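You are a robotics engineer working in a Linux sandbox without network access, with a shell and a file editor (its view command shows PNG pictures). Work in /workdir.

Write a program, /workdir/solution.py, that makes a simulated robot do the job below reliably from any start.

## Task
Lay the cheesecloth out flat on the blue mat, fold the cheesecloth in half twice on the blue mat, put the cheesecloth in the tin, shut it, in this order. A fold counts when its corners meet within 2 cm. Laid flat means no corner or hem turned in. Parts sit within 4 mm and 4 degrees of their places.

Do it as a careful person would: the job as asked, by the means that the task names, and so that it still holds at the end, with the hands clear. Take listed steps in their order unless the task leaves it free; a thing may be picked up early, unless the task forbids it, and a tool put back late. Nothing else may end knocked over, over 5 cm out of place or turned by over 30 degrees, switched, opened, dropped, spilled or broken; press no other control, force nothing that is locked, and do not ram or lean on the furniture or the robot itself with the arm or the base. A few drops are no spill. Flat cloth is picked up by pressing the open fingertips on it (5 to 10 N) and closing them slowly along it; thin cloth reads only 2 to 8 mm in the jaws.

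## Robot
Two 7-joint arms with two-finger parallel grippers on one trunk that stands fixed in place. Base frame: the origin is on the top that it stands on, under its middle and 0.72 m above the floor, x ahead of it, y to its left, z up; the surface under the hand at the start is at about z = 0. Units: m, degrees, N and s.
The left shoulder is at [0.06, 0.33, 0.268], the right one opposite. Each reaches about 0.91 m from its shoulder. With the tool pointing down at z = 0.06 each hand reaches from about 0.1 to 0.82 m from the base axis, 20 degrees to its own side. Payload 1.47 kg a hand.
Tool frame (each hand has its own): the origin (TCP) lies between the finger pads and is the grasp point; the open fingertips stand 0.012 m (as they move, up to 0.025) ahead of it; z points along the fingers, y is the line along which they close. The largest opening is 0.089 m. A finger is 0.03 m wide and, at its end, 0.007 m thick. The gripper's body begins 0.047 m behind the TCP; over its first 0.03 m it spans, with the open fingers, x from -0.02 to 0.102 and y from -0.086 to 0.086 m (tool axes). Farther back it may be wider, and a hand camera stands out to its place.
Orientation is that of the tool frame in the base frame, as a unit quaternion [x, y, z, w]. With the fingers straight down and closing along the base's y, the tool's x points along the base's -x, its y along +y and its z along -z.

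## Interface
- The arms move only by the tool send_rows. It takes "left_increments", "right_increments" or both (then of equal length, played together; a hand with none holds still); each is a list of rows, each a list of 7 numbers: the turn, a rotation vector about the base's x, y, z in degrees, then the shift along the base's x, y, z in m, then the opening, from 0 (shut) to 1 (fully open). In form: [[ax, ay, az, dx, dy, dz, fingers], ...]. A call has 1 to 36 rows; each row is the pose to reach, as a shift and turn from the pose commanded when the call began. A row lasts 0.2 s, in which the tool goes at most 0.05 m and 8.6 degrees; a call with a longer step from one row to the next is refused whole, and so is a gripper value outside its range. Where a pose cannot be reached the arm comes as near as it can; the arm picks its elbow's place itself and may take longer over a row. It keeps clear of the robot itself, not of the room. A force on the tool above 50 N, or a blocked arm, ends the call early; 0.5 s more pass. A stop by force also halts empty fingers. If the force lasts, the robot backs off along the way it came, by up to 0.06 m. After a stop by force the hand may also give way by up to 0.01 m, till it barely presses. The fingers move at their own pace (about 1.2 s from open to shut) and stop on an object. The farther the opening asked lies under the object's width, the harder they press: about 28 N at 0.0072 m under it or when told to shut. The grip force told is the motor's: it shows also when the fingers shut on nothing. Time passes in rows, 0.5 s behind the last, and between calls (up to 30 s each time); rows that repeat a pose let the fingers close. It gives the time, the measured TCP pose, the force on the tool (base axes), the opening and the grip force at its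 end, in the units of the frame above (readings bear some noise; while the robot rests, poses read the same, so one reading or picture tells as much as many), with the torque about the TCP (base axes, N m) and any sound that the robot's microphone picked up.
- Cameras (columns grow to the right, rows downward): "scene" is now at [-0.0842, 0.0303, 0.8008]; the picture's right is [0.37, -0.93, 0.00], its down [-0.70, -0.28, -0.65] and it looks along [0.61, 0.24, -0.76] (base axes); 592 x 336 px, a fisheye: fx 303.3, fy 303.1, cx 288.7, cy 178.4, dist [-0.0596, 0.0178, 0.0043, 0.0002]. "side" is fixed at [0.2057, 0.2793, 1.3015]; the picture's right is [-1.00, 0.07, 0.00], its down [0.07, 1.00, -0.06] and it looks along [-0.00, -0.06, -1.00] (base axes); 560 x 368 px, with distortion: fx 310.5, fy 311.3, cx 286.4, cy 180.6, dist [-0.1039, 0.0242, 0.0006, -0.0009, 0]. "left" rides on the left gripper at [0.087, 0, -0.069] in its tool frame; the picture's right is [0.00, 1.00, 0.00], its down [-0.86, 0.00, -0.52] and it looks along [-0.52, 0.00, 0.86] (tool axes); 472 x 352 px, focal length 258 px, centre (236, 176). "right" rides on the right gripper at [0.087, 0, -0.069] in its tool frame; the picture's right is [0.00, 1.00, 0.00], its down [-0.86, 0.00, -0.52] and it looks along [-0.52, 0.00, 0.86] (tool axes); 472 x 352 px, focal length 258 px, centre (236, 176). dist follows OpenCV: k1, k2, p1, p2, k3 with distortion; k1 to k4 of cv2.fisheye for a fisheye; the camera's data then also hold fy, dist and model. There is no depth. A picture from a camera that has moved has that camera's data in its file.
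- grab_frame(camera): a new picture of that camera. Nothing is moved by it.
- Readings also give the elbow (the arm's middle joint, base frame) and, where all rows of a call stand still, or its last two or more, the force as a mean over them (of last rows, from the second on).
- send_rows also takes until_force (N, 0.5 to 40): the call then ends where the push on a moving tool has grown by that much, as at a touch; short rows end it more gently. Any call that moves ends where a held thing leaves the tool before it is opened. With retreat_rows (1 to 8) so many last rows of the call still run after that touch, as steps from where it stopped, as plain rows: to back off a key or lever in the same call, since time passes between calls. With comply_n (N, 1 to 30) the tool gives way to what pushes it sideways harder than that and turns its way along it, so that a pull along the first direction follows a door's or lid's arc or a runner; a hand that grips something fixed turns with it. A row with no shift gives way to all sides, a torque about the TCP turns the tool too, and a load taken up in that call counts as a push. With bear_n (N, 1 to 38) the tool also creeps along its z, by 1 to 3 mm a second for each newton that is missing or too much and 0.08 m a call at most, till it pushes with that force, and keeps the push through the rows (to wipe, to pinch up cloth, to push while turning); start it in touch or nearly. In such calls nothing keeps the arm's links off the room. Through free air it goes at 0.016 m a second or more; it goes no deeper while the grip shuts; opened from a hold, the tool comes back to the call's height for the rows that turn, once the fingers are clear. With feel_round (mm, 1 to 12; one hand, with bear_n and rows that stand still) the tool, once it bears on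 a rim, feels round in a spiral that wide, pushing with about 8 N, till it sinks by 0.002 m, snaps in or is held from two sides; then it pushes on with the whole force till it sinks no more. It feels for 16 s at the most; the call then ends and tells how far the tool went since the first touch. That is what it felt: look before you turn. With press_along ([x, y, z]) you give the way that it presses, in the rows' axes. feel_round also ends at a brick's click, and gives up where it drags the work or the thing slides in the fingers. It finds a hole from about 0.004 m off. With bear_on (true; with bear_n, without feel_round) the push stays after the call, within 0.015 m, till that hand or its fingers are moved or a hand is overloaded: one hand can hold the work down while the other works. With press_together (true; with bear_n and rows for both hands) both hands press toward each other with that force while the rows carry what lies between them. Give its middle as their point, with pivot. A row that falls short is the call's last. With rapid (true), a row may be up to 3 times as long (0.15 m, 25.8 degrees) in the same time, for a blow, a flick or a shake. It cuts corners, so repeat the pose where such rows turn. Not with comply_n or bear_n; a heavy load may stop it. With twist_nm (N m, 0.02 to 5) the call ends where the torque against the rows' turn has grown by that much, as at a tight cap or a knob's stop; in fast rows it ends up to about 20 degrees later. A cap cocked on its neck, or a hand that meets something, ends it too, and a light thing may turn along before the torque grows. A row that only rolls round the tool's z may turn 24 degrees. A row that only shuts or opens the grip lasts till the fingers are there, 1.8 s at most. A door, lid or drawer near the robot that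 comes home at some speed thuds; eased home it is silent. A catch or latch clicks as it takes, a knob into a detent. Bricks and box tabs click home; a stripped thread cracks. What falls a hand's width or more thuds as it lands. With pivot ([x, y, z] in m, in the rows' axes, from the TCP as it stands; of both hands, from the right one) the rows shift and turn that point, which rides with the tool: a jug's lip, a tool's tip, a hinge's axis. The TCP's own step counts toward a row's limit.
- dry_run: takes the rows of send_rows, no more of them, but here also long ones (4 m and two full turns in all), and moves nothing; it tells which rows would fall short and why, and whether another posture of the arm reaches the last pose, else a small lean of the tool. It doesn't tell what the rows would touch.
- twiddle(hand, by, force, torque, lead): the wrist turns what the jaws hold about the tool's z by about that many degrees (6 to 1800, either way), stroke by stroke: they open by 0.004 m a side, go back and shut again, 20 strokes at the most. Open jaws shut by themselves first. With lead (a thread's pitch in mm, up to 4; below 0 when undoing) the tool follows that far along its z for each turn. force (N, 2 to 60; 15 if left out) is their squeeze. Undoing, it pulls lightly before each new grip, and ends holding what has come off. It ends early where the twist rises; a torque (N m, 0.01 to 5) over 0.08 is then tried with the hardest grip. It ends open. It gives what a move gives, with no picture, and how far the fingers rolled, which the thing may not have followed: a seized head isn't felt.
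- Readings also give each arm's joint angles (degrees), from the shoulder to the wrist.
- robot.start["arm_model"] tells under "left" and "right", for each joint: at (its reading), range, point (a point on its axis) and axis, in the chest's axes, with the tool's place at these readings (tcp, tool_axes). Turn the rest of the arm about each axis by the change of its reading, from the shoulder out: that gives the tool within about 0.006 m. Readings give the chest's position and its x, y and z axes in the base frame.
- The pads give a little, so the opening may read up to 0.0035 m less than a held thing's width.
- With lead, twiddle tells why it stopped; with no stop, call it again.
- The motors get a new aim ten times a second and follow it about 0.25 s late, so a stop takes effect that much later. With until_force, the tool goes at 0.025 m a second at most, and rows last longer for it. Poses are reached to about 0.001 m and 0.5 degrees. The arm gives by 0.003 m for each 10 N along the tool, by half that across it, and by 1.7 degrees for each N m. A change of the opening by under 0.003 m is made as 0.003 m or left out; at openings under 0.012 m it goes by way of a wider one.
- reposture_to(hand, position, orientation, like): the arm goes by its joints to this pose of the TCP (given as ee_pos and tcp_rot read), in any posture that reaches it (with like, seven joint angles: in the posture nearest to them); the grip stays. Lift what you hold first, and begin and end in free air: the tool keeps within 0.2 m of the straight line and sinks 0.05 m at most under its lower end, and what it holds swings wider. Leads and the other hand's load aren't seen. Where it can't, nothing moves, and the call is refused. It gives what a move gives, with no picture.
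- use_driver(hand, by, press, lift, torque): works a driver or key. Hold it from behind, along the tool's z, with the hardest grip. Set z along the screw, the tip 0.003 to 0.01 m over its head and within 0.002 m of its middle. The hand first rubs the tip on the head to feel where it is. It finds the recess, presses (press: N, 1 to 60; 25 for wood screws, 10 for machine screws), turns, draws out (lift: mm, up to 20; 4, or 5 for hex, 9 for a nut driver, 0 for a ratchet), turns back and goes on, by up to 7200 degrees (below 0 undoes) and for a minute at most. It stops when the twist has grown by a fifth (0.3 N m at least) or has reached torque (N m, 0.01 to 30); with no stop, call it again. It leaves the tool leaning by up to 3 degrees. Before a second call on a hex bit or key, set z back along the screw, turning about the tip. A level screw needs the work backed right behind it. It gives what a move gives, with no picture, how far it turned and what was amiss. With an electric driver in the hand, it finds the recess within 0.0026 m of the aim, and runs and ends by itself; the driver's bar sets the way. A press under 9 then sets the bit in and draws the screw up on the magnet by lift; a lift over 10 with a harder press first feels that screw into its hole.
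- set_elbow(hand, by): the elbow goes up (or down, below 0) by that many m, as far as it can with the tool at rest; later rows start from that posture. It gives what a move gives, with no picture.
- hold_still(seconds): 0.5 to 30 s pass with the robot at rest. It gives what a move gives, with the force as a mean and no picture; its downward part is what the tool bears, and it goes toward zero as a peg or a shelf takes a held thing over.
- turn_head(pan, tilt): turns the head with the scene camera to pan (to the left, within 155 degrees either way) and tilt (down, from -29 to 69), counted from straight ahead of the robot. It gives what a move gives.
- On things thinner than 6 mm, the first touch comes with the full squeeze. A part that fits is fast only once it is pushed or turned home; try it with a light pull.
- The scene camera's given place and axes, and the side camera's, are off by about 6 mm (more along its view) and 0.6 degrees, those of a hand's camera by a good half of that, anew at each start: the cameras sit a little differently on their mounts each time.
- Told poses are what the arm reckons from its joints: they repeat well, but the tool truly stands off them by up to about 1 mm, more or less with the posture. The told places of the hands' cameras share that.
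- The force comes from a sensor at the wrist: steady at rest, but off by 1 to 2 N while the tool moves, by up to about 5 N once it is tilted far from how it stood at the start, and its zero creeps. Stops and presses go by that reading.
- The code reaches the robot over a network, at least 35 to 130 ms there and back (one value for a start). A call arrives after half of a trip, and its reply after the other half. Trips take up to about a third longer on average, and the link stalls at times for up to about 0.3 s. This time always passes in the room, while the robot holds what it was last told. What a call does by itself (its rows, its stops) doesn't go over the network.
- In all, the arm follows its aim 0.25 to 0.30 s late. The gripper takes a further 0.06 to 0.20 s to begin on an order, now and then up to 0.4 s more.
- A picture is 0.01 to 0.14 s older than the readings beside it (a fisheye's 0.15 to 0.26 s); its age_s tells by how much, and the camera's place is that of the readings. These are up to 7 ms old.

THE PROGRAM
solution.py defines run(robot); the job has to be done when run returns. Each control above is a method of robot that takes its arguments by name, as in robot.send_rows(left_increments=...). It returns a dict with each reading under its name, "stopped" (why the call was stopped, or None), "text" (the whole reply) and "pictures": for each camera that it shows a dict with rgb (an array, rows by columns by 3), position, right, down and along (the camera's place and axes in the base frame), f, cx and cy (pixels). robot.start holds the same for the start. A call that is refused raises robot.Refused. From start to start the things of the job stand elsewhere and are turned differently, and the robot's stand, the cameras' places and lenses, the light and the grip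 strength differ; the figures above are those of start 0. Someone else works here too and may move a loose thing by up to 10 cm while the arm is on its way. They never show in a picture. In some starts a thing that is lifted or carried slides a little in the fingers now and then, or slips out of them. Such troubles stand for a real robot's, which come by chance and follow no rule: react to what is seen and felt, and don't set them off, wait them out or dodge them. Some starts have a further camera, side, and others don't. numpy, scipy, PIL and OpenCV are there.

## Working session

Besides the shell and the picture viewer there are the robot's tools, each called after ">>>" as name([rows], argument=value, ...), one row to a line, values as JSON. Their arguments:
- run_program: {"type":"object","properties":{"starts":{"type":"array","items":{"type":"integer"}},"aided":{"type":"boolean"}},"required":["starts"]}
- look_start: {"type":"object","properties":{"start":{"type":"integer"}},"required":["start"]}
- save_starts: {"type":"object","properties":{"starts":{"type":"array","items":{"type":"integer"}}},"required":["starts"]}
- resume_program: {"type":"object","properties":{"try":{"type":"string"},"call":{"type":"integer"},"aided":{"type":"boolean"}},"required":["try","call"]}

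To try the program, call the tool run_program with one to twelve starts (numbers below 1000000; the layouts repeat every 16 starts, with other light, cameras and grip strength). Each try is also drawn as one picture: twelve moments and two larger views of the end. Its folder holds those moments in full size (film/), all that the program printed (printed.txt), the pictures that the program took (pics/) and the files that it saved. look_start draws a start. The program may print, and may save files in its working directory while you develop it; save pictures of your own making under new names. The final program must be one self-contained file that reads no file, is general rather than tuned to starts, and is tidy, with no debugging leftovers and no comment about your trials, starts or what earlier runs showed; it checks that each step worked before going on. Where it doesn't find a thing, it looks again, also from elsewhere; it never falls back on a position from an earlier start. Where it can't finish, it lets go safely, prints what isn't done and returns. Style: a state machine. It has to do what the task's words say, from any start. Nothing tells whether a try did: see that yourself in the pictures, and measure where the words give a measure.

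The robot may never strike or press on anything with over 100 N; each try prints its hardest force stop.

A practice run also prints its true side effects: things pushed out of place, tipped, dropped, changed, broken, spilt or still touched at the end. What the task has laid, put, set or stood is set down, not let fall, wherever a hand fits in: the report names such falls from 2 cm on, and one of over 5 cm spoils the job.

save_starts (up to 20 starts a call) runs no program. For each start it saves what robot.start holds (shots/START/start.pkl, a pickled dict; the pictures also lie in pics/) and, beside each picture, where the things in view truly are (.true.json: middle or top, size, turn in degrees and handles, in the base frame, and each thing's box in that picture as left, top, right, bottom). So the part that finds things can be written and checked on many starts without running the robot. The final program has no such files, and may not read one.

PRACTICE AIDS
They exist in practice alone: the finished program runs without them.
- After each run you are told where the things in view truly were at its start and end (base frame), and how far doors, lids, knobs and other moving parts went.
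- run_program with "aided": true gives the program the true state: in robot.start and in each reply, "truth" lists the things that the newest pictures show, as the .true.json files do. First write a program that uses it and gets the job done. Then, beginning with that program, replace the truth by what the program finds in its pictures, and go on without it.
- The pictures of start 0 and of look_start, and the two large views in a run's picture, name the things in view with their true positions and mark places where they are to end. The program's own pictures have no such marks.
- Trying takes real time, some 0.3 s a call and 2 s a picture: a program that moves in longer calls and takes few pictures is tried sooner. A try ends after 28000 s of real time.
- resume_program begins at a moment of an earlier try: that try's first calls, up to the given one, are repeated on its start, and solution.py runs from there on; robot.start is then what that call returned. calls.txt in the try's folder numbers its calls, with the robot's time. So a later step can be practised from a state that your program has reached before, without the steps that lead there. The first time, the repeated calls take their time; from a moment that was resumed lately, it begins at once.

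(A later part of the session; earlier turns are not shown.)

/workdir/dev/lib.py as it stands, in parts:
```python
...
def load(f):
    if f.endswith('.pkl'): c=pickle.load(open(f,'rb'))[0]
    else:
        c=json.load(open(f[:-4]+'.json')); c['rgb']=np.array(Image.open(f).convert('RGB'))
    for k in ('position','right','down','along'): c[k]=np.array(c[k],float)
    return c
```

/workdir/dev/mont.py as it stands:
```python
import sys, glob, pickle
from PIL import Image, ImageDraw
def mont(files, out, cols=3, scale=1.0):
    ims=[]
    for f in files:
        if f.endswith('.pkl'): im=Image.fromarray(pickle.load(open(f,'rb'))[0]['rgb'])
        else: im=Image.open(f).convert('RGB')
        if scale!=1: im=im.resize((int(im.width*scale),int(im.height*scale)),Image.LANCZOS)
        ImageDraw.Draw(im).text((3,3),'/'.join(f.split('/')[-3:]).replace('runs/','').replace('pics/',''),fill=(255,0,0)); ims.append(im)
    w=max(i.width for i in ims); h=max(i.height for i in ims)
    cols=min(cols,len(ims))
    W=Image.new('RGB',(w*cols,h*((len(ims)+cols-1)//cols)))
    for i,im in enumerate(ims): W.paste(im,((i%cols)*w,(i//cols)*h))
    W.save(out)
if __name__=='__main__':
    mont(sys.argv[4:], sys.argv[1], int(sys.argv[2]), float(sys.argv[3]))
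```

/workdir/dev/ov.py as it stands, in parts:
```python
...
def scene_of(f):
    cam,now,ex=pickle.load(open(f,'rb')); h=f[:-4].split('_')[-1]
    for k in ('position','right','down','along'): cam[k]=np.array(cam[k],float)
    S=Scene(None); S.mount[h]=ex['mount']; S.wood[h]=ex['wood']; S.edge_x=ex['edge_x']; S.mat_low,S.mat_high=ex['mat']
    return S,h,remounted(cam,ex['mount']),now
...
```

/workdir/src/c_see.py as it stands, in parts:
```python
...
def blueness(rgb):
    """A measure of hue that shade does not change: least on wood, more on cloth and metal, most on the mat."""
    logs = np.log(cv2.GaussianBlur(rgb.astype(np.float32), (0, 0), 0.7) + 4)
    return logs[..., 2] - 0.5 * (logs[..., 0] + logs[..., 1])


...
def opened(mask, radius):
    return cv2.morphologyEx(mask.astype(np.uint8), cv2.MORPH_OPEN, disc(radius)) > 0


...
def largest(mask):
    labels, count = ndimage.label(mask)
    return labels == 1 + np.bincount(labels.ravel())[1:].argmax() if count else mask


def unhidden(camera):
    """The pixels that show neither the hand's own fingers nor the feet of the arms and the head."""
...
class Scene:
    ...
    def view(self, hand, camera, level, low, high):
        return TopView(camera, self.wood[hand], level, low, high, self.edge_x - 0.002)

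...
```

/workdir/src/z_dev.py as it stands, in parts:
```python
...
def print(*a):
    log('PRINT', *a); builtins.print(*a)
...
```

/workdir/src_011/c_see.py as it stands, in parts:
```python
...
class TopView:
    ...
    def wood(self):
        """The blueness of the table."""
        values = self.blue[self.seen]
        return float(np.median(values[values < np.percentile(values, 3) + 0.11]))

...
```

```bash
cd /workdir; ls runs/015_start5 | head -80; cat runs/015_start2/log.txt | cut -c1-220 | head -120; nproc
```

```text
calls.txt
film
film.png
log.txt
moves.txt
p001_survey_right.pkl
p002_survey_right.pkl
p003_survey_right.pkl
p004_survey_right.pkl
p005_survey_left.pkl
p006_survey_left.pkl
p007_survey_left.pkl
p008_survey_left.pkl
p009_assess_right.pkl
p010_assess_right.pkl
p011_take_trailing_corner_left.pkl
p012_take_trailing_corner_left.pkl
p013_take_side_corner_left.pkl
p014_assess_right.pkl
p015_assess_left.pkl
p016_assess_right.pkl
p017_take_trailing_corner_right.pkl
p018_take_side_corner_left.pkl
p019_assess_right.pkl
p020_assess_right.pkl
p021_assess_right.pkl
pics
printed.txt
solution.py
0.0 == survey (stage 0; call 0)
     calib right (array([0.086 , 0.0499]), array([0.4656, 0.4491])) [-1.6  1.3 -5.9] [0.01 0.13 0.04] wood -0.421 edge None
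     calib left (array([0.0858, 0.0499]), array([0.4649, 0.4486])) [-1.4  5.8  1.4] [ 0.21 -0.07 -0.17] wood -0.365 edge 0.5003662821565058
31.3 == assess (stage 0; call 18)
36.9 pic 9 assess own [[0.134, -0.193, 0.004], [0.153, -0.105, 0.001], [0.207, -0.071, 0.001], [0.358, -0.258, 0.002]] open 0.36 top 0.054
     B([ 0.2494 -0.1778] yaw 164.9 0.2539 x 0.1818 top 0.0000) fill 0.708 sight 1.00 sides [0.128 0.181 0.236 0.129]
     C([ 0.3619 -0.2568] ang 92 out -29 run 91,80 sc 0.96)
     C([ 0.1555 -0.1036] ang 94 out 101 run 53,45 sc 0.95)
     C([ 0.2083 -0.0717] ang 94 out 85 run 24,30 sc 0.65)
36.9 == take_heap (stage 0; call 21)
     pinch {'right': 0.0028}
53.2 == draw_out (stage 0; call 26)
60.5 == take_trailing_corner (stage 0; call 28)
64.4 pic 10 take_trailing_corner own [[0.325, -0.09, 0.001], [0.367, 0.108, 0.007], [0.401, -0.085, 0.001], [0.347, -0.265, 0.007]] open 0.44 top 0.043
     B([ 0.3477 -0.0332] yaw 86.1 0.2827 x 0.1629 top 0.0000) fill 0.691 sight 0.80 sides [0.086 0.282 0.09  0.229]
     C([0.3683 0.1092] ang 95 out 92 run 130,97 sc 0.94)
     pinch {'left': 0.0028}
     span 0.365
81.7 == halve (stage 0; call 36)
91.7 == take_side_corner (stage 0; call 40)
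93.8 pic 11 take_side_corner own [[0.282, -0.038, 0.013], [0.441, 0.2, 0.006], [0.356, 0.022, 0.001], [0.475, -0.192, 0.001]] open 0.61 top 0.025
     B([ 0.4295 -0.0429] yaw 140.3 0.2826 x 0.1840 top 0.0000) fill 0.712 sight 0.56 sides [0.165 0.183 0.246 0.193]
     C([ 0.2799 -0.036 ] ang 95 out -169 run 243,195 sc 0.92)
     C([ 0.4703 -0.1929] ang 85 out -108 run 27,18 sc 0.48)
     pinch {'left': 0.0031}
106.3 == lay (stage 0; call 46)
     room 0.043
     span 0.214
123.0 == assess (stage 1; call 53)
130.3 pic 12 assess own [[0.148, 0.375, 0.008], [0.442, 0.373, 0.006], [0.439, 0.083, 0.013], [0.158, 0.081, 0.004]] open 0.98 top 0.017
     B([0.296 0.228] yaw 0.0 0.3000 x 0.2980 top 0.0000) fill 0.971 sight 1.00 sides [0.294 0.292 0.282 0.292]
130.3 == smooth (stage 1; call 58)
139.1 == assess (stage 1; call 63)
143.6 pic 13 assess own [[0.147, 0.374, 0.008], [0.442, 0.373, 0.006], [0.438, 0.082, 0.013], [0.145, 0.081, 0.005]] open 0.99 top 0.013
     B([0.2937 0.2272] yaw 179.5 0.3033 x 0.2969 top 0.0000) fill 0.975 sight 1.00 sides [0.294 0.292 0.293 0.293]
143.6 == fold_once (stage 1; call 66)
     pinch {'left': 0.0028, 'right': 0.0028}
     span 0.270
174.3 == assess (stage 2; call 78)
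182.8 pic 14 assess own [[0.427, 0.384, 0.004], [0.431, 0.381, 0.006], [0.432, 0.091, 0.016], [0.425, 0.086, 0.004]] open 0.5 top 0.02
     B([0.3574 0.2347] yaw 89.8 0.3040 x 0.1577 top 0.0000) fill 0.967 sight 1.00 sides [0.149 0.302 0.149 0.295]
185.3 pic 15 assess own [[0.427, 0.384, 0.004], [0.431, 0.381, 0.006], [0.432, 0.091, 0.016], [0.425, 0.086, 0.004]] open 0.5 top 0.02
     B([0.3542 0.2752] yaw 90.7 0.2166 x 0.1631 top 0.0000) fill 0.775 sight 0.59 sides [0.157 0.214 0.175 0.138]
191.5 pic 16 scooped own [[0.414, 0.359, 0.034], [0.419, 0.365, 0.049], [0.432, 0.091, 0.016], [0.425, 0.086, 0.004]] open 0.44 top 0.067
TEST 2 (0.04, 10, 3, 1) gap 0.0065 z 0.0041 corners in [0.024 0.018] up [0.034 0.049]
198.2 pic 17 assess own [[0.427, 0.374, 0.004], [0.434, 0.375, 0.017], [0.432, 0.091, 0.016], [0.425, 0.086, 0.004]] open 0.49 top 0.02
     B([0.354 0.268] yaw 90.0 0.2260 x 0.1640 top 0.0000) fill 0.721 sight 0.55 sides [0.15  0.225 0.179 0.141]
204.2 pic 18 scooped own [[0.428, 0.355, 0.048], [0.434, 0.349, 0.07], [0.432, 0.091, 0.016], [0.426, 0.087, 0.004]] open 0.46 top 0.071
TEST 2 (0.03, 10, 4, 0.5) gap 0.0105 z 0.0043 corners in [0.029 0.035] up [0.048 0.07 ]
210.2 pic 19 assess own [[0.432, 0.369, 0.004], [0.44, 0.39, 0.019], [0.429, 0.103, 0.016], [0.422, 0.099, 0.004]] open 0.51 top 0.022
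     B([0.3573 0.2691] yaw 87.3 0.2578 x 0.1600 top 0.0000) fill 0.766 sight 0.48 sides [0.153 0.238 0.181 0.161]
215.6 pic 20 scooped own [[0.426, 0.389, 0.005], [0.423, 0.392, 0.019], [0.428, 0.103, 0.016], [0.422, 0.098, 0.004]] open 0.48 top 0.058
TEST 2 (0.021, 7, 10, 1) gap 0.0019 z 0.0073 corners in [-0.009 -0.006] up [0.019 0.005]
221.2 pic 21 assess own [[0.432, 0.396, 0.004], [0.441, 0.393, 0.009], [0.428, 0.104, 0.016], [0.422, 0.099, 0.004]] open 0.51 top 0.019
     B([0.3568 0.2845] yaw 87.7 0.2296 x 0.1622 top 0.0000) fill 0.746 sight 0.47 sides [0.155 0.224 0.177 0.147]
227.6 pic 22 scooped own [[0.438, 0.39, 0.004], [0.407, 0.358, 0.084], [0.429, 0.107, 0.016], [0.423, 0.103, 0.004]] open 0.48 top 0.084
TEST 2 (0.025, 15, 0, 1) gap 0.0019 z 0.0046 corners in [ 0.026 -0.006] up [0.084 0.004]
234.0 pic 23 assess own [[0.443, 0.395, 0.004], [0.443, 0.4, 0.016], [0.433, 0.111, 0.015], [0.423, 0.104, 0.004]] open 0.5 top 0.018
     B([0.3641 0.2567] yaw 86.5 0.3092 x 0.1567 top 0.0000) fill 0.950 sight 1.00 sides [0.139 0.307 0.151 0.297]
234.0 == fold_twice (stage 2; call 121)
236.2 pic 24 fold_twice own [[0.443, 0.395, 0.004], [0.443, 0.4, 0.016], [0.433, 0.111, 0.015], [0.423, 0.104, 0.004]] open 0.5 top 0.018
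     B([0.3584 0.2167] yaw 86.3 0.2171 x 0.1627 top 0.0000) fill 0.766 sight 0.58 sides [0.177 0.214 0.15  0.139]
241.2 pic 25 scooped own [[0.443, 0.394, 0.004], [0.443, 0.397, 0.014], [0.43, 0.137, 0.058], [0.416, 0.12, 0.05]] open 0.45 top 0.062
TEST 2 (0.021, 15, 4, 1) gap 0.0031 z 0.0044 corners in [0.016 0.034] up [0.05  0.058]
244.2 pic 26 fold_twice own [[0.443, 0.394, 0.004], [0.443, 0.397, 0.014], [0.419, 0.377, 0.063], [0.426, 0.353, 0.074]] open 0.26 top 0.1
     B([0.3635 0.323 ] yaw 85.8 0.1658 x 0.1615 top 0.0000) fill 0.833 sight 0.77 sides [0.148 0.147 0.148 0.163]
246.5 pic 27 land own [[0.444, 0.397, 0.004], [0.445, 0.398, 0.008], [0.432, 0.402, 0.01], [0.425, 0.392, 0.014]] open 0.25 top 0.05
251.1 pic 28 fold_twice own [[0.444, 0.397, 0.004], [0.446, 0.398, 0.007], [0.434, 0.402, 0.007], [0.43, 0.392, 0.012]] open 0.25 top 0.032
     B([0.368  0.3306] yaw 84.4 0.1566 x 0.1563 top 0.0000) fill 0.956 sight 1.00 sides [0.145 0.147 0.153 0.146]
251.1 == stow (stage 3; call 135)
253.5 pic 29 stow own [[0.444, 0.397, 0.004], [0.446, 0.398, 0.007], [0.434, 0.402, 0.007], [0.43, 0.392, 0.012]] open 0.25 top 0.032
     tin (B([0.352  0.5896] yaw 0.0 0.2160 x 0.2160 top 0.0000), B([0.3519 0.5896] yaw 0.0 0.2169 x 0.2169 top 0.0000))
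257.5 pic 30 stow own [[0.444, 0.397, 0.004], [0.446, 0.398, 0.007], [0.434, 0.402, 0.007], [0.43, 0.392, 0.012]] open 0.25 top 0.032
     B([0.3642 0.3265] yaw 85.3 0.1617 x 0.1611 top 0.0000) fill 0.899 sight 0.80 sides [0.151 0.151 0.151 0.155]
264.4 pic 31 scooped own [[0.429, 0.363, 0.044], [0.414, 0.368, 0.078], [0.413, 0.363, 0.088], [0.42, 0.35, 0.087]] open 0.2 top 0.088
TEST 4 (0.03, 10, 7, 1) gap 0.0037 z 0.0064 corners in [0.032 0.037] up [0.078 0.088]
271.0 pic 32 stow own [[0.408, 0.529, 0.199], [0.399, 0.53, 0.235], [0.386, 0.508, 0.245], [0.396, 0.497, 0.239]] open 0.09 top 0.245
275.2 pic 33 land own [[0.411, 0.66, 0.005], [0.393, 0.642, 0.049], [0.393, 0.642, 0.055], [0.405, 0.63, 0.053]] open 0.23 top 0.055
278.2 == check_stowed (stage 3; call 151)
281.3 pic 34 check_stowed own [[0.41, 0.665, 0.005], [0.411, 0.667, 0.006], [0.415, 0.666, 0.007], [0.417, 0.656, 0.013]] open 0.25 top 0.035
     tin (B([0.351  0.5891] yaw 90.0 0.2170 x 0.2160 top 0.0000), B([0.3509 0.5891] yaw -0.0 0.2170 x 0.2170 top 0.0000))
281.3 pic 35 check_stowed own [[0.41, 0.665, 0.005], [0.411, 0.667, 0.006], [0.415, 0.666, 0.007], [0.417, 0.656, 0.013]] open 0.25 top 0.035
     B([0.3556 0.584 ] yaw 7.0 0.1472 x 0.1469 top 0.0000) fill 0.963 sight 1.00 sides [0.131 0.142 0.141 0.14 ]
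281.3 == take_lid (stage 4; call 155)
284.0 pic 36 take_lid lid [0.025, 0.634, 0.02] 78.0 0 tin [0.352, 0.59, 0.025] 90.0
     lid (B([0.0242 0.6324] yaw 78.4 0.0820 x 0.0165 top 0.0000), B([0.0256 0.6334] yaw 78.1 0.2240 x 0.2240 top 0.0196))
286.0 pic 37 take_lid lid [0.025, 0.634, 0.02] 78.0 0 tin [0.352, 0.59, 0.025] 90.0
     lid (B([0.0248 0.6329] yaw 78.2 0.0812 x 0.0161 top 0.0000), B([0.0256 0.6326] yaw 78.0 0.2240 x 0.2240 top 0.0196))
290.4 pic 38 take_lid lid [0.025, 0.634, 0.02] 78.0 0 tin [0.352, 0.59, 0.025] 90.0
296.1 == shut (stage 4; call 166)
296.1 pic 39 lidheld lid [0.026, 0.634, 0.02] 78.0 0 tin [0.352, 0.59, 0.025] 90.0
     lid touch [0.3509 0.5892 0.0572] (np.float64(0.0011002499145292312), np.float64(0.0))
303.2 pic 40 lidon lid [0.351, 0.59, 0.058] 90.0 0 tin [0.352, 0.59, 0.025] 90.0
     lid let go [0.3527 0.591  0.0566]
308.6 == check_shut (stage 4; call 173)
311.8 pic 41 check_shut lid [0.353, 0.592, 0.058] 90.0 0 tin [0.352, 0.59, 0.025] 90.0
     lid (B([0.3525 0.5916] yaw 90.0 0.0800 x 0.0150 top 0.0000), B([0.3527 0.5924] yaw 90.1 0.2240 x 0.2240 top 0.0562))
PRINT The cloth lies folded in the shut tin.
PRINT ['check_shut'] 1258
2
```

View /workdir/start0/pics/000_scene.png

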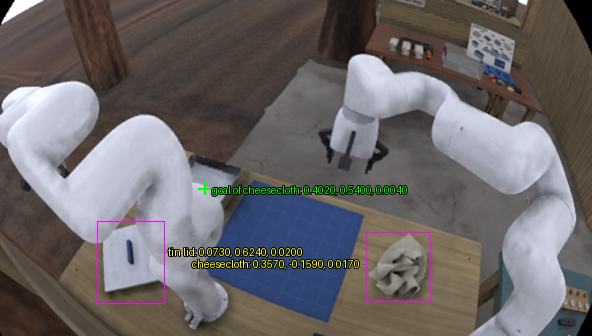

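```bash
cd /workdir/dev; cat lib.py; cat > t7.py <<'E'
from ov import *
import glob
for f in sorted(glob.glob('../runs/01[45]_*/p0*_*.pkl')):
    if 'survey' in f or not any(k in f for k in ('assess','corner','check_stowed')): continue
    S,h,cam,now=scene_of(f)
    b=blueness(cam['rgb'])-S.wood[h]; m=(b>0.12)&(b<0.5)&(unhidden(cam)>0); m=largest(opened(m,3))
    px=cam['rgb'][m]
    if not len(px): continue
    s=(px>=250).mean(0)
    if s[0]>0.02: print(f[8:-4], 'wood %.2f'%S.wood[h], s.round(2), np.median(px,0), np.percentile(b[m],[5,50,95]).round(2))
E
python3 t7.py | cut -c1-150 | head -60
```

```text
import sys,types,pickle,glob,json,numpy as np,cv2
from PIL import Image
mod=types.ModuleType('sol'); sys.modules['sol']=mod
exec(''.join(open(f'/workdir/src/{f}.py').read() for f in ('a_geo','b_body','c_see','d_job')),mod.__dict__)
globals().update({k:v for k,v in mod.__dict__.items() if not k.startswith('__')})
np.set_printoptions(precision=4,suppress=True,linewidth=200)
def things(n): 
    T={}
    for f in glob.glob(f'/workdir/shots/{n%16}/pics/*.true.json'):
        for t in json.load(open(f))['things']: T.setdefault(t['name'],{}).update(t)
    return T
def load(f):
    if f.endswith('.pkl'): c=pickle.load(open(f,'rb'))[0]
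    else:
        c=json.load(open(f[:-4]+'.json')); c['rgb']=np.array(Image.open(f).convert('RGB'))
    for k in ('position','right','down','along'): c[k]=np.array(c[k],float)
    return c
014_start5/p011_take_side_corner_left wood -0.33 [0.56 0.46 0.02] [252. 247. 218.] [0.18 0.23 0.29]
014_start5/p014_take_side_corner_left wood -0.33 [0.67 0.61 0.05] [254. 253. 229.] [0.18 0.25 0.31]
015_start5/p011_take_trailing_corner_left wood -0.33 [0.55 0.37 0.  ] [251. 244. 217.] [0.18 0.2  0.25]
015_start5/p012_take_trailing_corner_left wood -0.33 [0.57 0.38 0.  ] [252. 246. 219.] [0.18 0.21 0.25]
015_start5/p013_take_side_corner_left wood -0.33 [0.74 0.67 0.04] [254. 254. 227.] [0.19 0.23 0.3 ]
015_start5/p015_assess_left wood -0.33 [0.97 0.94 0.05] [255. 255. 239.] [0.21 0.27 0.32]
015_start5/p018_take_side_corner_left wood -0.33 [0.97 0.9  0.05] [255. 255. 232.] [0.2  0.24 0.31]
015_start5/p019_assess_right wood -0.45 [0.37 0.   0.  ] [246. 219. 181.] [0.2  0.21 0.24]
015_start7/p023_assess_left wood -0.39 [0.05 0.   0.  ] [238. 223. 192.] [0.2  0.21 0.26]
```

```bash
cd /workdir/dev; python3 mont.py /tmp/a.png 3 1.0 ../runs/015_start5/p01[1358]_*.pkl ../runs/015_start2/p03[25]_*.pkl
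```

```text
(no output)
```

View /tmp/a.png

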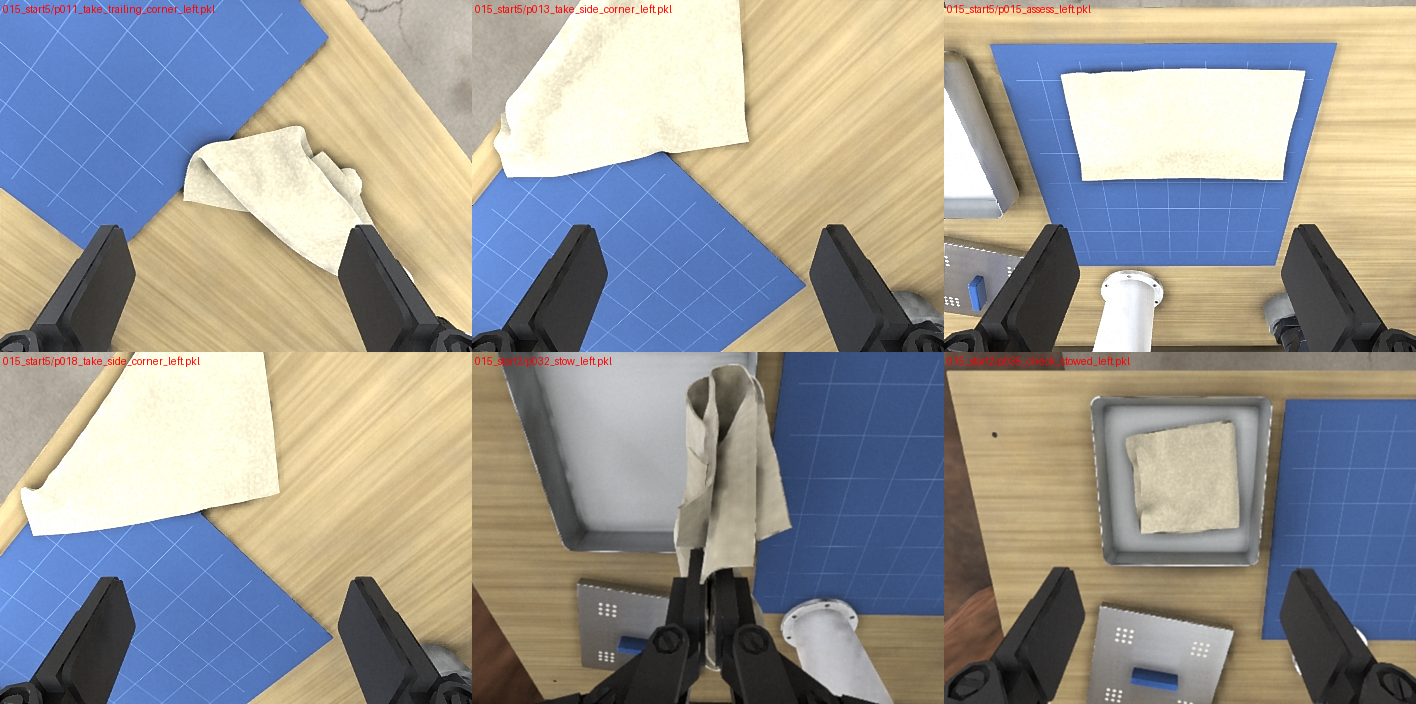

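>>> save_starts(starts=[100,101,102,103,104,105,106,107,108,109,110,111,112,113,114,115,116,117,118,119])

```text
shots/100: start.pkl, pics/000_scene.true.json, pics/000_right.true.json, pics/000_left.true.json, pics/000_side.true.json
shots/101: start.pkl, pics/000_scene.true.json, pics/000_right.true.json, pics/000_left.true.json, pics/000_side.true.json
shots/102: start.pkl, pics/000_scene.true.json, pics/000_right.true.json, pics/000_left.true.json, pics/000_side.true.json
shots/103: start.pkl, pics/000_scene.true.json, pics/000_right.true.json, pics/000_left.true.json, pics/000_side.true.json
shots/104: start.pkl, pics/000_scene.true.json, pics/000_right.true.json, pics/000_left.true.json, pics/000_side.true.json
shots/105: start.pkl, pics/000_scene.true.json, pics/000_right.true.json, pics/000_left.true.json, pics/000_side.true.json
shots/106: start.pkl, pics/000_scene.true.json, pics/000_right.true.json, pics/000_left.true.json, pics/000_side.true.json
shots/107: start.pkl, pics/000_scene.true.json, pics/000_right.true.json, pics/000_left.true.json, pics/000_side.true.json
shots/108: start.pkl, pics/000_scene.true.json, pics/000_right.true.json, pics/000_left.true.json, pics/000_side.true.json
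shots/109: start.pkl, pics/000_scene.true.json, pics/000_right.true.json, pics/000_left.true.json, pics/000_side.true.json
shots/110: start.pkl, pics/000_scene.true.json, pics/000_right.true.json, pics/000_left.true.json, pics/000_side.true.json
shots/111: start.pkl, pics/000_scene.true.json, pics/000_right.true.json, pics/000_left.true.json, pics/000_side.true.json
shots/112: start.pkl, pics/000_scene.true.json, pics/000_right.true.json, pics/000_left.true.json, pics/000_side.true.json
shots/113: start.pkl, pics/000_scene.true.json, pics/000_right.true.json, pics/000_left.true.json, pics/000_side.true.json
shots/114: start.pkl, pics/000_scene.true.json, pics/000_right.true.json, pics/000_left.true.json, pics/000_side.true.json
shots/115: start.pkl, pics/000_scene.true.json, pics/000_right.true.json, pics/000_left.true.json, pics/000_side.true.json
shots/116: start.pkl, pics/000_scene.true.json, pics/000_right.true.json, pics/000_left.true.json, pics/000_side.true.json
shots/117: start.pkl, pics/000_scene.true.json, pics/000_right.true.json, pics/000_left.true.json, pics/000_side.true.json
shots/118: start.pkl, pics/000_scene.true.json, pics/000_right.true.json, pics/000_left.true.json, pics/000_side.true.json
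shots/119: start.pkl, pics/000_scene.true.json, pics/000_right.true.json, pics/000_left.true.json, pics/000_side.true.json
```

>>> save_starts(starts=[120,121,122,123,124,125,126,127,128,129,130,131,132,133,134,135,136,137,138,139])

```text
shots/120: start.pkl, pics/000_scene.true.json, pics/000_right.true.json, pics/000_left.true.json, pics/000_side.true.json
shots/121: start.pkl, pics/000_scene.true.json, pics/000_right.true.json, pics/000_left.true.json, pics/000_side.true.json
shots/122: start.pkl, pics/000_scene.true.json, pics/000_right.true.json, pics/000_left.true.json, pics/000_side.true.json
shots/123: start.pkl, pics/000_scene.true.json, pics/000_right.true.json, pics/000_left.true.json, pics/000_side.true.json
shots/124: start.pkl, pics/000_scene.true.json, pics/000_right.true.json, pics/000_left.true.json, pics/000_side.true.json
shots/125: start.pkl, pics/000_scene.true.json, pics/000_right.true.json, pics/000_left.true.json, pics/000_side.true.json
shots/126: start.pkl, pics/000_scene.true.json, pics/000_right.true.json, pics/000_left.true.json, pics/000_side.true.json
shots/127: start.pkl, pics/000_scene.true.json, pics/000_right.true.json, pics/000_left.true.json, pics/000_side.true.json
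shots/128: start.pkl, pics/000_scene.true.json, pics/000_right.true.json, pics/000_left.true.json, pics/000_side.true.json
shots/129: start.pkl, pics/000_scene.true.json, pics/000_right.true.json, pics/000_left.true.json, pics/000_side.true.json
shots/130: start.pkl, pics/000_scene.true.json, pics/000_right.true.json, pics/000_left.true.json, pics/000_side.true.json
shots/131: start.pkl, pics/000_scene.true.json, pics/000_right.true.json, pics/000_left.true.json, pics/000_side.true.json
shots/132: start.pkl, pics/000_scene.true.json, pics/000_right.true.json, pics/000_left.true.json, pics/000_side.true.json
shots/133: start.pkl, pics/000_scene.true.json, pics/000_right.true.json, pics/000_left.true.json, pics/000_side.true.json
shots/134: start.pkl, pics/000_scene.true.json, pics/000_right.true.json, pics/000_left.true.json, pics/000_side.true.json
shots/135: start.pkl, pics/000_scene.true.json, pics/000_right.true.json, pics/000_left.true.json, pics/000_side.true.json
shots/136: start.pkl, pics/000_scene.true.json, pics/000_right.true.json, pics/000_left.true.json, pics/000_side.true.json
shots/137: start.pkl, pics/000_scene.true.json, pics/000_right.true.json, pics/000_left.true.json, pics/000_side.true.json
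shots/138: start.pkl, pics/000_scene.true.json, pics/000_right.true.json, pics/000_left.true.json, pics/000_side.true.json
shots/139: start.pkl, pics/000_scene.true.json, pics/000_right.true.json, pics/000_left.true.json, pics/000_side.true.json
```

```bash
cd /workdir/dev; cat > t8.py <<'E'
from lib import *
fs=[]
for n in list(range(16))+list(range(100,140)):
    for h in ('right','left'):
        c=load(f'../shots/{n}/pics/000_{h}.png'); b=blueness(c['rgb']); fr=unhidden(c)>0
        m=opened((b>0.3)&fr,3); w=opened((b<-0.25)&(b>-0.6)&fr,3)
        fs.append((n,h,np.median(c['rgb'][m],0) if m.sum()>500 else np.zeros(3),np.median(c['rgb'][w],0) if w.sum()>500 else np.zeros(3), c['rgb'].mean(), np.median(b[w])))
for r in sorted(fs,key=lambda r:-r[3].sum())[:14]+sorted(fs,key=lambda r:r[3].sum())[:8]: print(r[0],r[1],r[2],r[3],'%.0f %.2f'%r[4:])
print(np.percentile([r[5] for r in fs],[0,5,50,95,100]))
top=sorted(fs,key=lambda r:-r[3].sum())[:8]+sorted(fs,key=lambda r:r[3].sum())[:4]
from mont import mont
mont([f'../shots/{r[0]}/pics/000_{r[1]}.png' for r in top],'/tmp/a.png',4,0.7)
E
python3 t8.py
```

```text
12 right [106. 145. 213.] [240. 213. 154.] 155 -0.37
13 right [ 98. 138. 212.] [230. 207. 158.] 151 -0.31
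137 right [ 90. 125. 187.] [217. 193. 140.] 140 -0.37
124 right [ 88. 122. 184.] [208. 186. 137.] 137 -0.35
5 left [ 99. 139. 214.] [205. 182. 136.] 149 -0.33
120 right [ 77. 108. 171.] [199. 176. 137.] 127 -0.30
113 right [ 83. 115. 177.] [200. 177. 133.] 131 -0.34
129 right [ 82. 114. 174.] [198. 177. 132.] 126 -0.34
14 left [100. 137. 209.] [199. 173. 131.] 154 -0.33
8 right [ 77. 111. 174.] [190. 177. 133.] 126 -0.31
111 right [ 77. 106. 164.] [197. 174. 129.] 132 -0.34
114 right [ 79. 110. 167.] [193. 172. 126.] 127 -0.36
0 right [ 76. 107. 171.] [188. 168. 132.] 125 -0.29
108 right [ 73. 105. 164.] [187. 171. 130.] 125 -0.31
121 left [ 65.  85. 125.] [107.  81.  63.] 99 -0.40
2 left [ 72. 101. 156.] [115.  91.  73.] 112 -0.34
126 left [ 63.  89. 136.] [114.  95.  72.] 101 -0.35
15 left [ 72.  93. 138.] [124.  96.  74.] 114 -0.40
138 left [ 75.  99. 147.] [126.  96.  75.] 116 -0.38
107 left [ 54.  77. 121.] [118. 104.  76.] 87 -0.35
136 left [ 74. 100. 152.] [125.  97.  78.] 120 -0.35
129 left [ 84. 110. 163.] [127.  97.  77.] 125 -0.38
[-0.4535 -0.4127 -0.3429 -0.2841 -0.2615]
```

View /tmp/a.png

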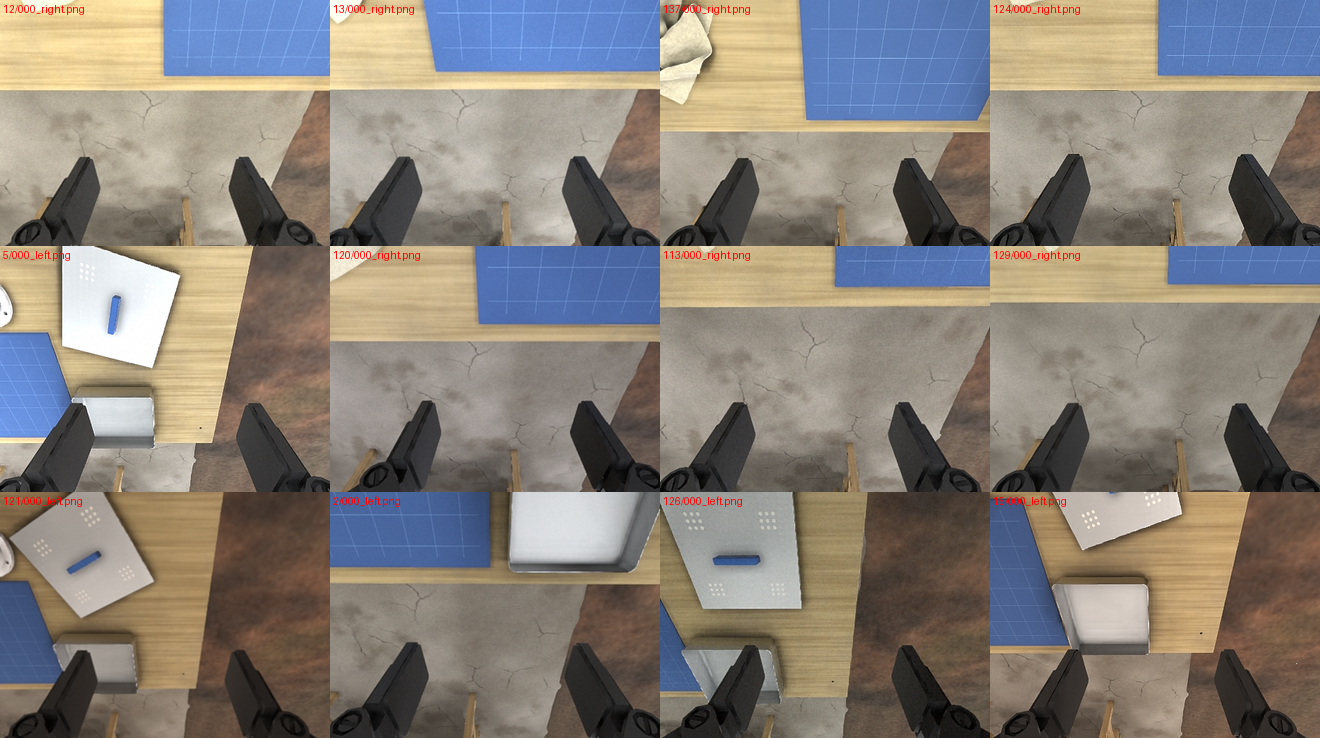

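```bash
cd /workdir; grep -h "^TEST" runs/015_*/log.txt | sort | cut -c1-140; echo; grep -h "scoop " runs/01[234]_*/log.txt | tr -d '\n'; echo; for d in runs/01[2345]_*; do echo -n "$d: "; grep -A12 "== lay" $d/log.txt | grep "span\|assess own" | sed 's/.*open/open/; s/ *span/span/' | tr '\n' ' '; echo; done
cd dev; cat > t9.py <<'E'
from ov import *
import glob
for f in sorted(glob.glob('../runs/01[45]_*/p0*_check_stowed_left.pkl'))+sorted(glob.glob('../runs/01[45]_*/p0*_stow_left.pkl'))[:8]:
    S,h,cam,now=scene_of(f)
    t=[t for t in now['truth'] if t['name']=='tin' and 'centre' in t]
    if not t: continue
    m=np.array(t[0]['centre'][:2]); v=S.view('left',cam,0.004,m-0.1,m+0.1)
    b=v.blue[v.seen]
    if len(b): print(f[8:-4],'%.2f'%S.wood[h],np.histogram(b,np.arange(0.1,0.52,0.03))[0]//100)
E
python3 t9.py
```

```text
TEST 2 (0.021, 15, 4, 1) gap 0.0023 z 0.0046 corners in [0.003 0.004] up [0.038 0.032]
TEST 2 (0.021, 15, 4, 1) gap 0.0031 z 0.0044 corners in [0.016 0.034] up [0.05  0.058]
TEST 2 (0.021, 7, 10, 1) gap 0.0019 z 0.0073 corners in [-0.009 -0.006] up [0.019 0.005]
TEST 2 (0.021, 7, 10, 1) gap 0.0033 z 0.0051 corners in [0.008 0.021] up [0.043 0.073]
TEST 2 (0.025, 15, 0, 1) gap 0.0019 z 0.0046 corners in [ 0.026 -0.006] up [0.084 0.004]
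TEST 2 (0.025, 15, 0, 1) gap 0.0027 z 0.0047 corners in [0.058 0.071] up [0.073 0.07 ]
TEST 2 (0.025, 15, 0, 1) gap 0.0033 z 0.0042 corners in [-0.004  0.009] up [0.045 0.064]
TEST 2 (0.03, 10, 4, 0.5) gap 0.0063 z 0.0042 corners in [0.006 0.005] up [0.039 0.045]
TEST 2 (0.03, 10, 4, 0.5) gap 0.0075 z 0.0046 corners in [0.013 0.014] up [0.05  0.056]
TEST 2 (0.03, 10, 4, 0.5) gap 0.0105 z 0.0043 corners in [0.029 0.035] up [0.048 0.07 ]
TEST 2 (0.03, 15, 3, 1) gap 0.0029 z 0.0043 corners in [0.009 0.009] up [0.053 0.051]
TEST 2 (0.03, 15, 3, 1) gap 0.0031 z 0.0046 corners in [0.015 0.018] up [0.062 0.055]
TEST 2 (0.03, 15, 3, 1) gap 0.0073 z 0.0043 corners in [0.024 0.023] up [0.055 0.059]
TEST 2 (0.03, 7, 4, 1) gap 0.0027 z 0.0047 corners in [0.019 0.021] up [0.063 0.051]
TEST 2 (0.03, 7, 4, 1) gap 0.0075 z 0.005 corners in [0.011 0.028] up [0.004 0.044]
TEST 2 (0.03, 7, 8, 1) gap 0.0023 z 0.0069 corners in [0.028 0.023] up [0.052 0.054]
TEST 2 (0.03, 7, 8, 1) gap 0.0031 z 0.0046 corners in [0.028 0.028] up [0.041 0.036]
TEST 2 (0.03, 7, 8, 1) gap 0.0033 z 0.0037 corners in [0.009 0.022] up [0.047 0.076]
TEST 2 (0.04, 10, 3, 1) gap 0.0052 z 0.0043 corners in [0.024 0.036] up [0.049 0.067]
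TEST 2 (0.04, 10, 3, 1) gap 0.0065 z 0.0041 corners in [0.024 0.018] up [0.034 0.049]
TEST 4 (0.03, 10, 7, 1) gap 0.0037 z 0.0064 corners in [0.032 0.037] up [0.078 0.088]
TEST 4 (0.035, 10, 6, 1) gap 0.0075 z 0.0056 corners in [0.01 0.02] up [0.032 0.05 ]
TEST 4 (0.04, 10, 5, 1) gap 0.0041 z 0.0057 corners in [0.041 0.06 ] up [0.063 0.064]
TEST 4 (0.04, 10, 5, 1) gap 0.0069 z 0.0054 corners in [0.017 0.013] up [0.032 0.056]

     scoop 0.0019     scoop 0.002     scoop 0.002     scoop 0.002
runs/012_start0: 
runs/013_start1: span 0.213 open 0.98 top 0.019 open 1.0 top 0.016 
runs/013_start2: 
runs/013_start3: 
runs/013_start4: 
runs/013_start5: 
runs/013_start6: span 0.212 open 0.98 top 0.015 open 0.98 top 0.015 
runs/014_start1: span 0.213 open 0.99 top 0.012 open 0.99 top 0.012 span 0.271 open 0.5 top 0.019 span 0.194 open 0.74 top 0.045 open 0.74 top 0.045 
runs/014_start2: span 0.213 open 0.98 top 0.013 span 0.268 open 0.5 top 0.02 
runs/014_start3: span 0.213 open 0.98 top 0.016 span 0.267 open 0.53 top 0.017 
runs/014_start4: span 0.212 open 0.98 top 0.012 span 0.279 open 0.51 top 0.019 span 0.168 open 0.78 top 0.03 
runs/014_start5: open 0.22 top 0.043 span 0.137 open 0.74 top 0.024 
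runs/014_start6: span 0.213 open 0.98 top 0.014 span 0.281 open 0.5 top 0.016 span 0.137 open 0.24 top 0.039 
runs/015_start2: span 0.214 open 0.98 top 0.017 open 0.99 top 0.013 span 0.270 
runs/015_start3: span 0.213 open 0.98 top 0.012 span 0.270 open 0.5 top 0.019 open 0.5 top 0.019 
runs/015_start4: span 0.212 open 0.98 top 0.014 span 0.281 open 0.53 top 0.017 open 0.53 top 0.017 
runs/015_start5: span 0.212 open 0.98 top 0.012 span 0.279 open 0.49 top 0.017 span 0.220 open 0.92 top 0.036 open 0.92 top 0.036 open 0.92 top 0.036 
runs/015_start6: span 0.225 open 0.92 top 0.028 
runs/015_start7: span 0.213 open 0.98 top 0.012 span 0.268 open 0.51 top 0.018 open 0.51 top 0.018 
015_start2/p034_check_stowed_left -0.37 [  0   0   2 202  12   6   5   6  54 108   0   0   0   0]
015_start2/p035_check_stowed_left -0.37 [  0   0   2 202  13   6   5   6  55 107   0   0   0   0]
015_start3/p033_check_stowed_left -0.41 [  0   0   1 178  25   7   6   6  12 159   0   0   0   0]
015_start3/p034_check_stowed_left -0.41 [  0   0   1 178  25   8   6   6  12 159   0   0   0   0]
015_start4/p033_check_stowed_left -0.32 [  0   0  17 189   8   5   5   7 152  13   0   0   0   0]
015_start4/p034_check_stowed_left -0.32 [  0   0  15 190   8   5   5   7 154  11   0   0   0   0]
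015_start7/p034_check_stowed_left -0.39 [  0   2   8 198  11   6   6   6  38 120   0   0   0   0]
015_start7/p035_check_stowed_left -0.39 [  0   1   8 198  12   6   6   6  36 122   0   0   0   0]
015_start2/p029_stow_left -0.37 [  0   0   0   0   0   0   0   0  34 365   0   0   0   0]
015_start2/p030_stow_left -0.37 [ 1  1  1  2  3  3  2  2  3 68  4  4  5  4]
015_start2/p032_stow_left -0.37 [  1  11  15  40  18  16   6   2   7 271   0   0   0   0]
015_start3/p028_stow_left -0.41 [  0   0   0   0   0   0   0   0   1 398   0   0   0   0]
015_start3/p031_stow_left -0.41 [  0   0   3  80  56  22   4   2  12 216   0   0   0   0]
015_start4/p028_stow_left -0.32 [  0   0   0   0   0   0   0   0 384  15   0   0   0   0]
015_start4/p029_stow_left -0.32 [ 1  1  1  3  3  2  3  2  5 35  7  4  5  1]
```

```bash
cd /workdir/dev; python3 mont.py /tmp/a.png 3 0.9 ../runs/015_start2/p0{39,40,20,25,31,26}_*.pkl; cat mock.py | head -70
```

```text
"""kinematic stand-in for the robot: draws rough pictures, checks that the program runs"""
import sys,pickle,os,numpy as np,glob,json,types,cv2
from scipy.spatial.transform import Rotation
src=open('/workdir/solution.py').read()
mod=types.ModuleType('sol'); sys.modules['sol']=mod; G=mod.__dict__; exec(src,G)
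n=int(sys.argv[1]); os.makedirs(f'/tmp/mock_start{n}',exist_ok=True); os.chdir(f'/tmp/mock_start{n}')
for f in glob.glob('*'): os.remove(f)
T={}
for f in glob.glob(f'/workdir/shots/{n%16}/pics/*.true.json'):
    for t in json.load(open(f))['things']: T.setdefault(t['name'],{}).update(t)
U=G['unit']; m=np.array(T['blue mat']['top'][:2]); far=m[0]+0.19
tin=m+[0.077,0.34]
LID={'c':np.array(T['tin lid']['centre'][:2]) if 'tin lid' in T else np.array([0.05,0.62]),'yaw':T.get('tin lid',{}).get('yaw',30),'top':0.018}
class R:
    class Refused(Exception): pass
    def __init__(s):
        s.start=pickle.load(open(f'/workdir/shots/{n%16}/start.pkl','rb')); s.start['truth']=[]
        s.now=dict(s.start); s.m={h:G['ArmModel'](h,s.start['arm_model'][h],np.array(s.start['chest position'])) for h in G['HANDS']}
    def rep(s,dt,stopped=None): s.now['time']+=dt; return {**s.now,'text':'','stopped':stopped,'pictures':{}}
    def set(s,h,p,r,like=None):
        P=types.SimpleNamespace(pos=p,rot=r); s.now[h+'_joint angles']=s.m[h].solve(like or s.now[h+'_joint angles'],P,8)[0].tolist()
        s.now[h+'_ee_pos']=p.tolist(); s.now[h+'_tcp_rot']=r.as_quat().tolist()
    def send_rows(s,**a):
        st=G['STATE'][0]; stopped=None
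        for h in G['HANDS']:
            rows=a.get(h+'_increments')
            if not rows: continue
            if 'until_force' in a: rows=rows[:max(1,len(rows)*(1 if st=='lay' else 2)//3)]; stopped='touch'
            assert len(rows)<=36; p0=np.array(s.now[h+'_ee_pos']); r0=Rotation.from_quat(s.now[h+'_tcp_rot']); last=(p0,r0)
            for row in rows:
                p,r=p0+row[3:6],Rotation.from_rotvec(row[:3],degrees=True)*r0
                assert np.linalg.norm(p-last[0])<=0.05 and np.degrees((r*last[1].inv()).magnitude())<=8.6 and 0<=row[6]<=1,row
                s.set(h,p,r); last=(p,r); s.now[h+'_finger_gap']=max(0.011 if st in('take_lid','shut') else 0.003,row[6]*0.0887)
            k=len(rows)
        return s.rep(k*0.2+0.6,stopped)
    def reposture_to(s,hand,position,orientation,like): s.set(hand,np.array(position),Rotation.from_quat(orientation),like); return s.rep(3)
    def grab_frame(s,camera):
        r=s.rep(0.1); job=G['JOB'][0]; st=G['STATE'][0]
        rot=Rotation.from_quat(s.now[camera+'_tcp_rot']); cam=dict(position=np.array(s.now[camera+'_ee_pos'])+rot.apply([0.087,0,-0.069]),right=rot.apply([0,1,0]),down=rot.apply([-0.856,0,-0.517]),along=rot.apply([-0.517,0,0.856]),f=258.4,cx=236,cy=176)
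        v,u=np.mgrid[:352*2,:472*2]; px=np.c_[u.ravel(),v.ravel()]/2-0.25; img=np.zeros((len(px),3),np.uint8); img[:]=(120,120,125)
        def poly(p,c,z=0.003):
            q=G['on_level'](cam,px,z); p=np.array(p); s_=np.array([G['cross'](b-a,q-a) for a,b in zip(p,np.roll(p,-1,0))])
            img[((s_>0).all(0)|(s_<0).all(0))]=c
        sq=np.array([[1,1],[-1,1],[-1,-1],[1,-1]]); rs=lambda c,y,a,b: c+(sq*[a,b])@np.array([U(y),U(y+90)])
        poly(rs([far+.03-1,0],0,1,2),(170,140,95),0); poly(m+sq*[0.19,0.2],(55,85,150))
        x=np.clip(far-0.12,0.32,0.38); A=np.array(T['cheesecloth']['own_corners'][3][:2]); d=G['heading'](A-T['cheesecloth']['centre'][:2])
        c=np.array([max(far-0.022-0.149,0.16+0.125),m[1]-0.025])
        shape={'take_trailing_corner':np.array([[x,-0.27],[x+0.09,0.0],[x,0.09],[x-0.09,0]]),
          'take_side_corner':np.array([[far,-0.21],[far,0.18],[far-0.21,-0.02]])}.get(st)
        if shape is None: shape=[np.array([A,A+0.11*U(d+135),A+0.2*U(d+160),A+0.22*U(d+180),A+0.2*U(d+200),A+0.11*U(d+225)]),c+sq*0.149,[far-.11,c[1]]+sq*[0.075,0.149],[far-.11,c[1]+.075]+sq*0.076,0][min(job.stage,3)]
        intin=st in('check_stowed','take_lid','shut','check_shut')
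        if not intin: poly(shape,(190,180,140),0.004)
        poly(tin+sq*0.107,(175,178,185),0.05)
        if intin: poly(tin+sq*0.076,(190,180,140),0.014)
        L=LID if st!='check_shut' else {'c':tin,'yaw':90,'top':0.053}
        poly(rs(L['c'],L['yaw'],.112,.112),(175,178,185),L['top']); poly(rs(L['c'],L['yaw'],.04,.007),(30,70,160),L['top']+0.02)
        cam['rgb']=cv2.resize(img.reshape(704,944,3),(472,352),interpolation=cv2.INTER_AREA); r['pictures']={camera:cam}
        return r
G['run'](R())
```

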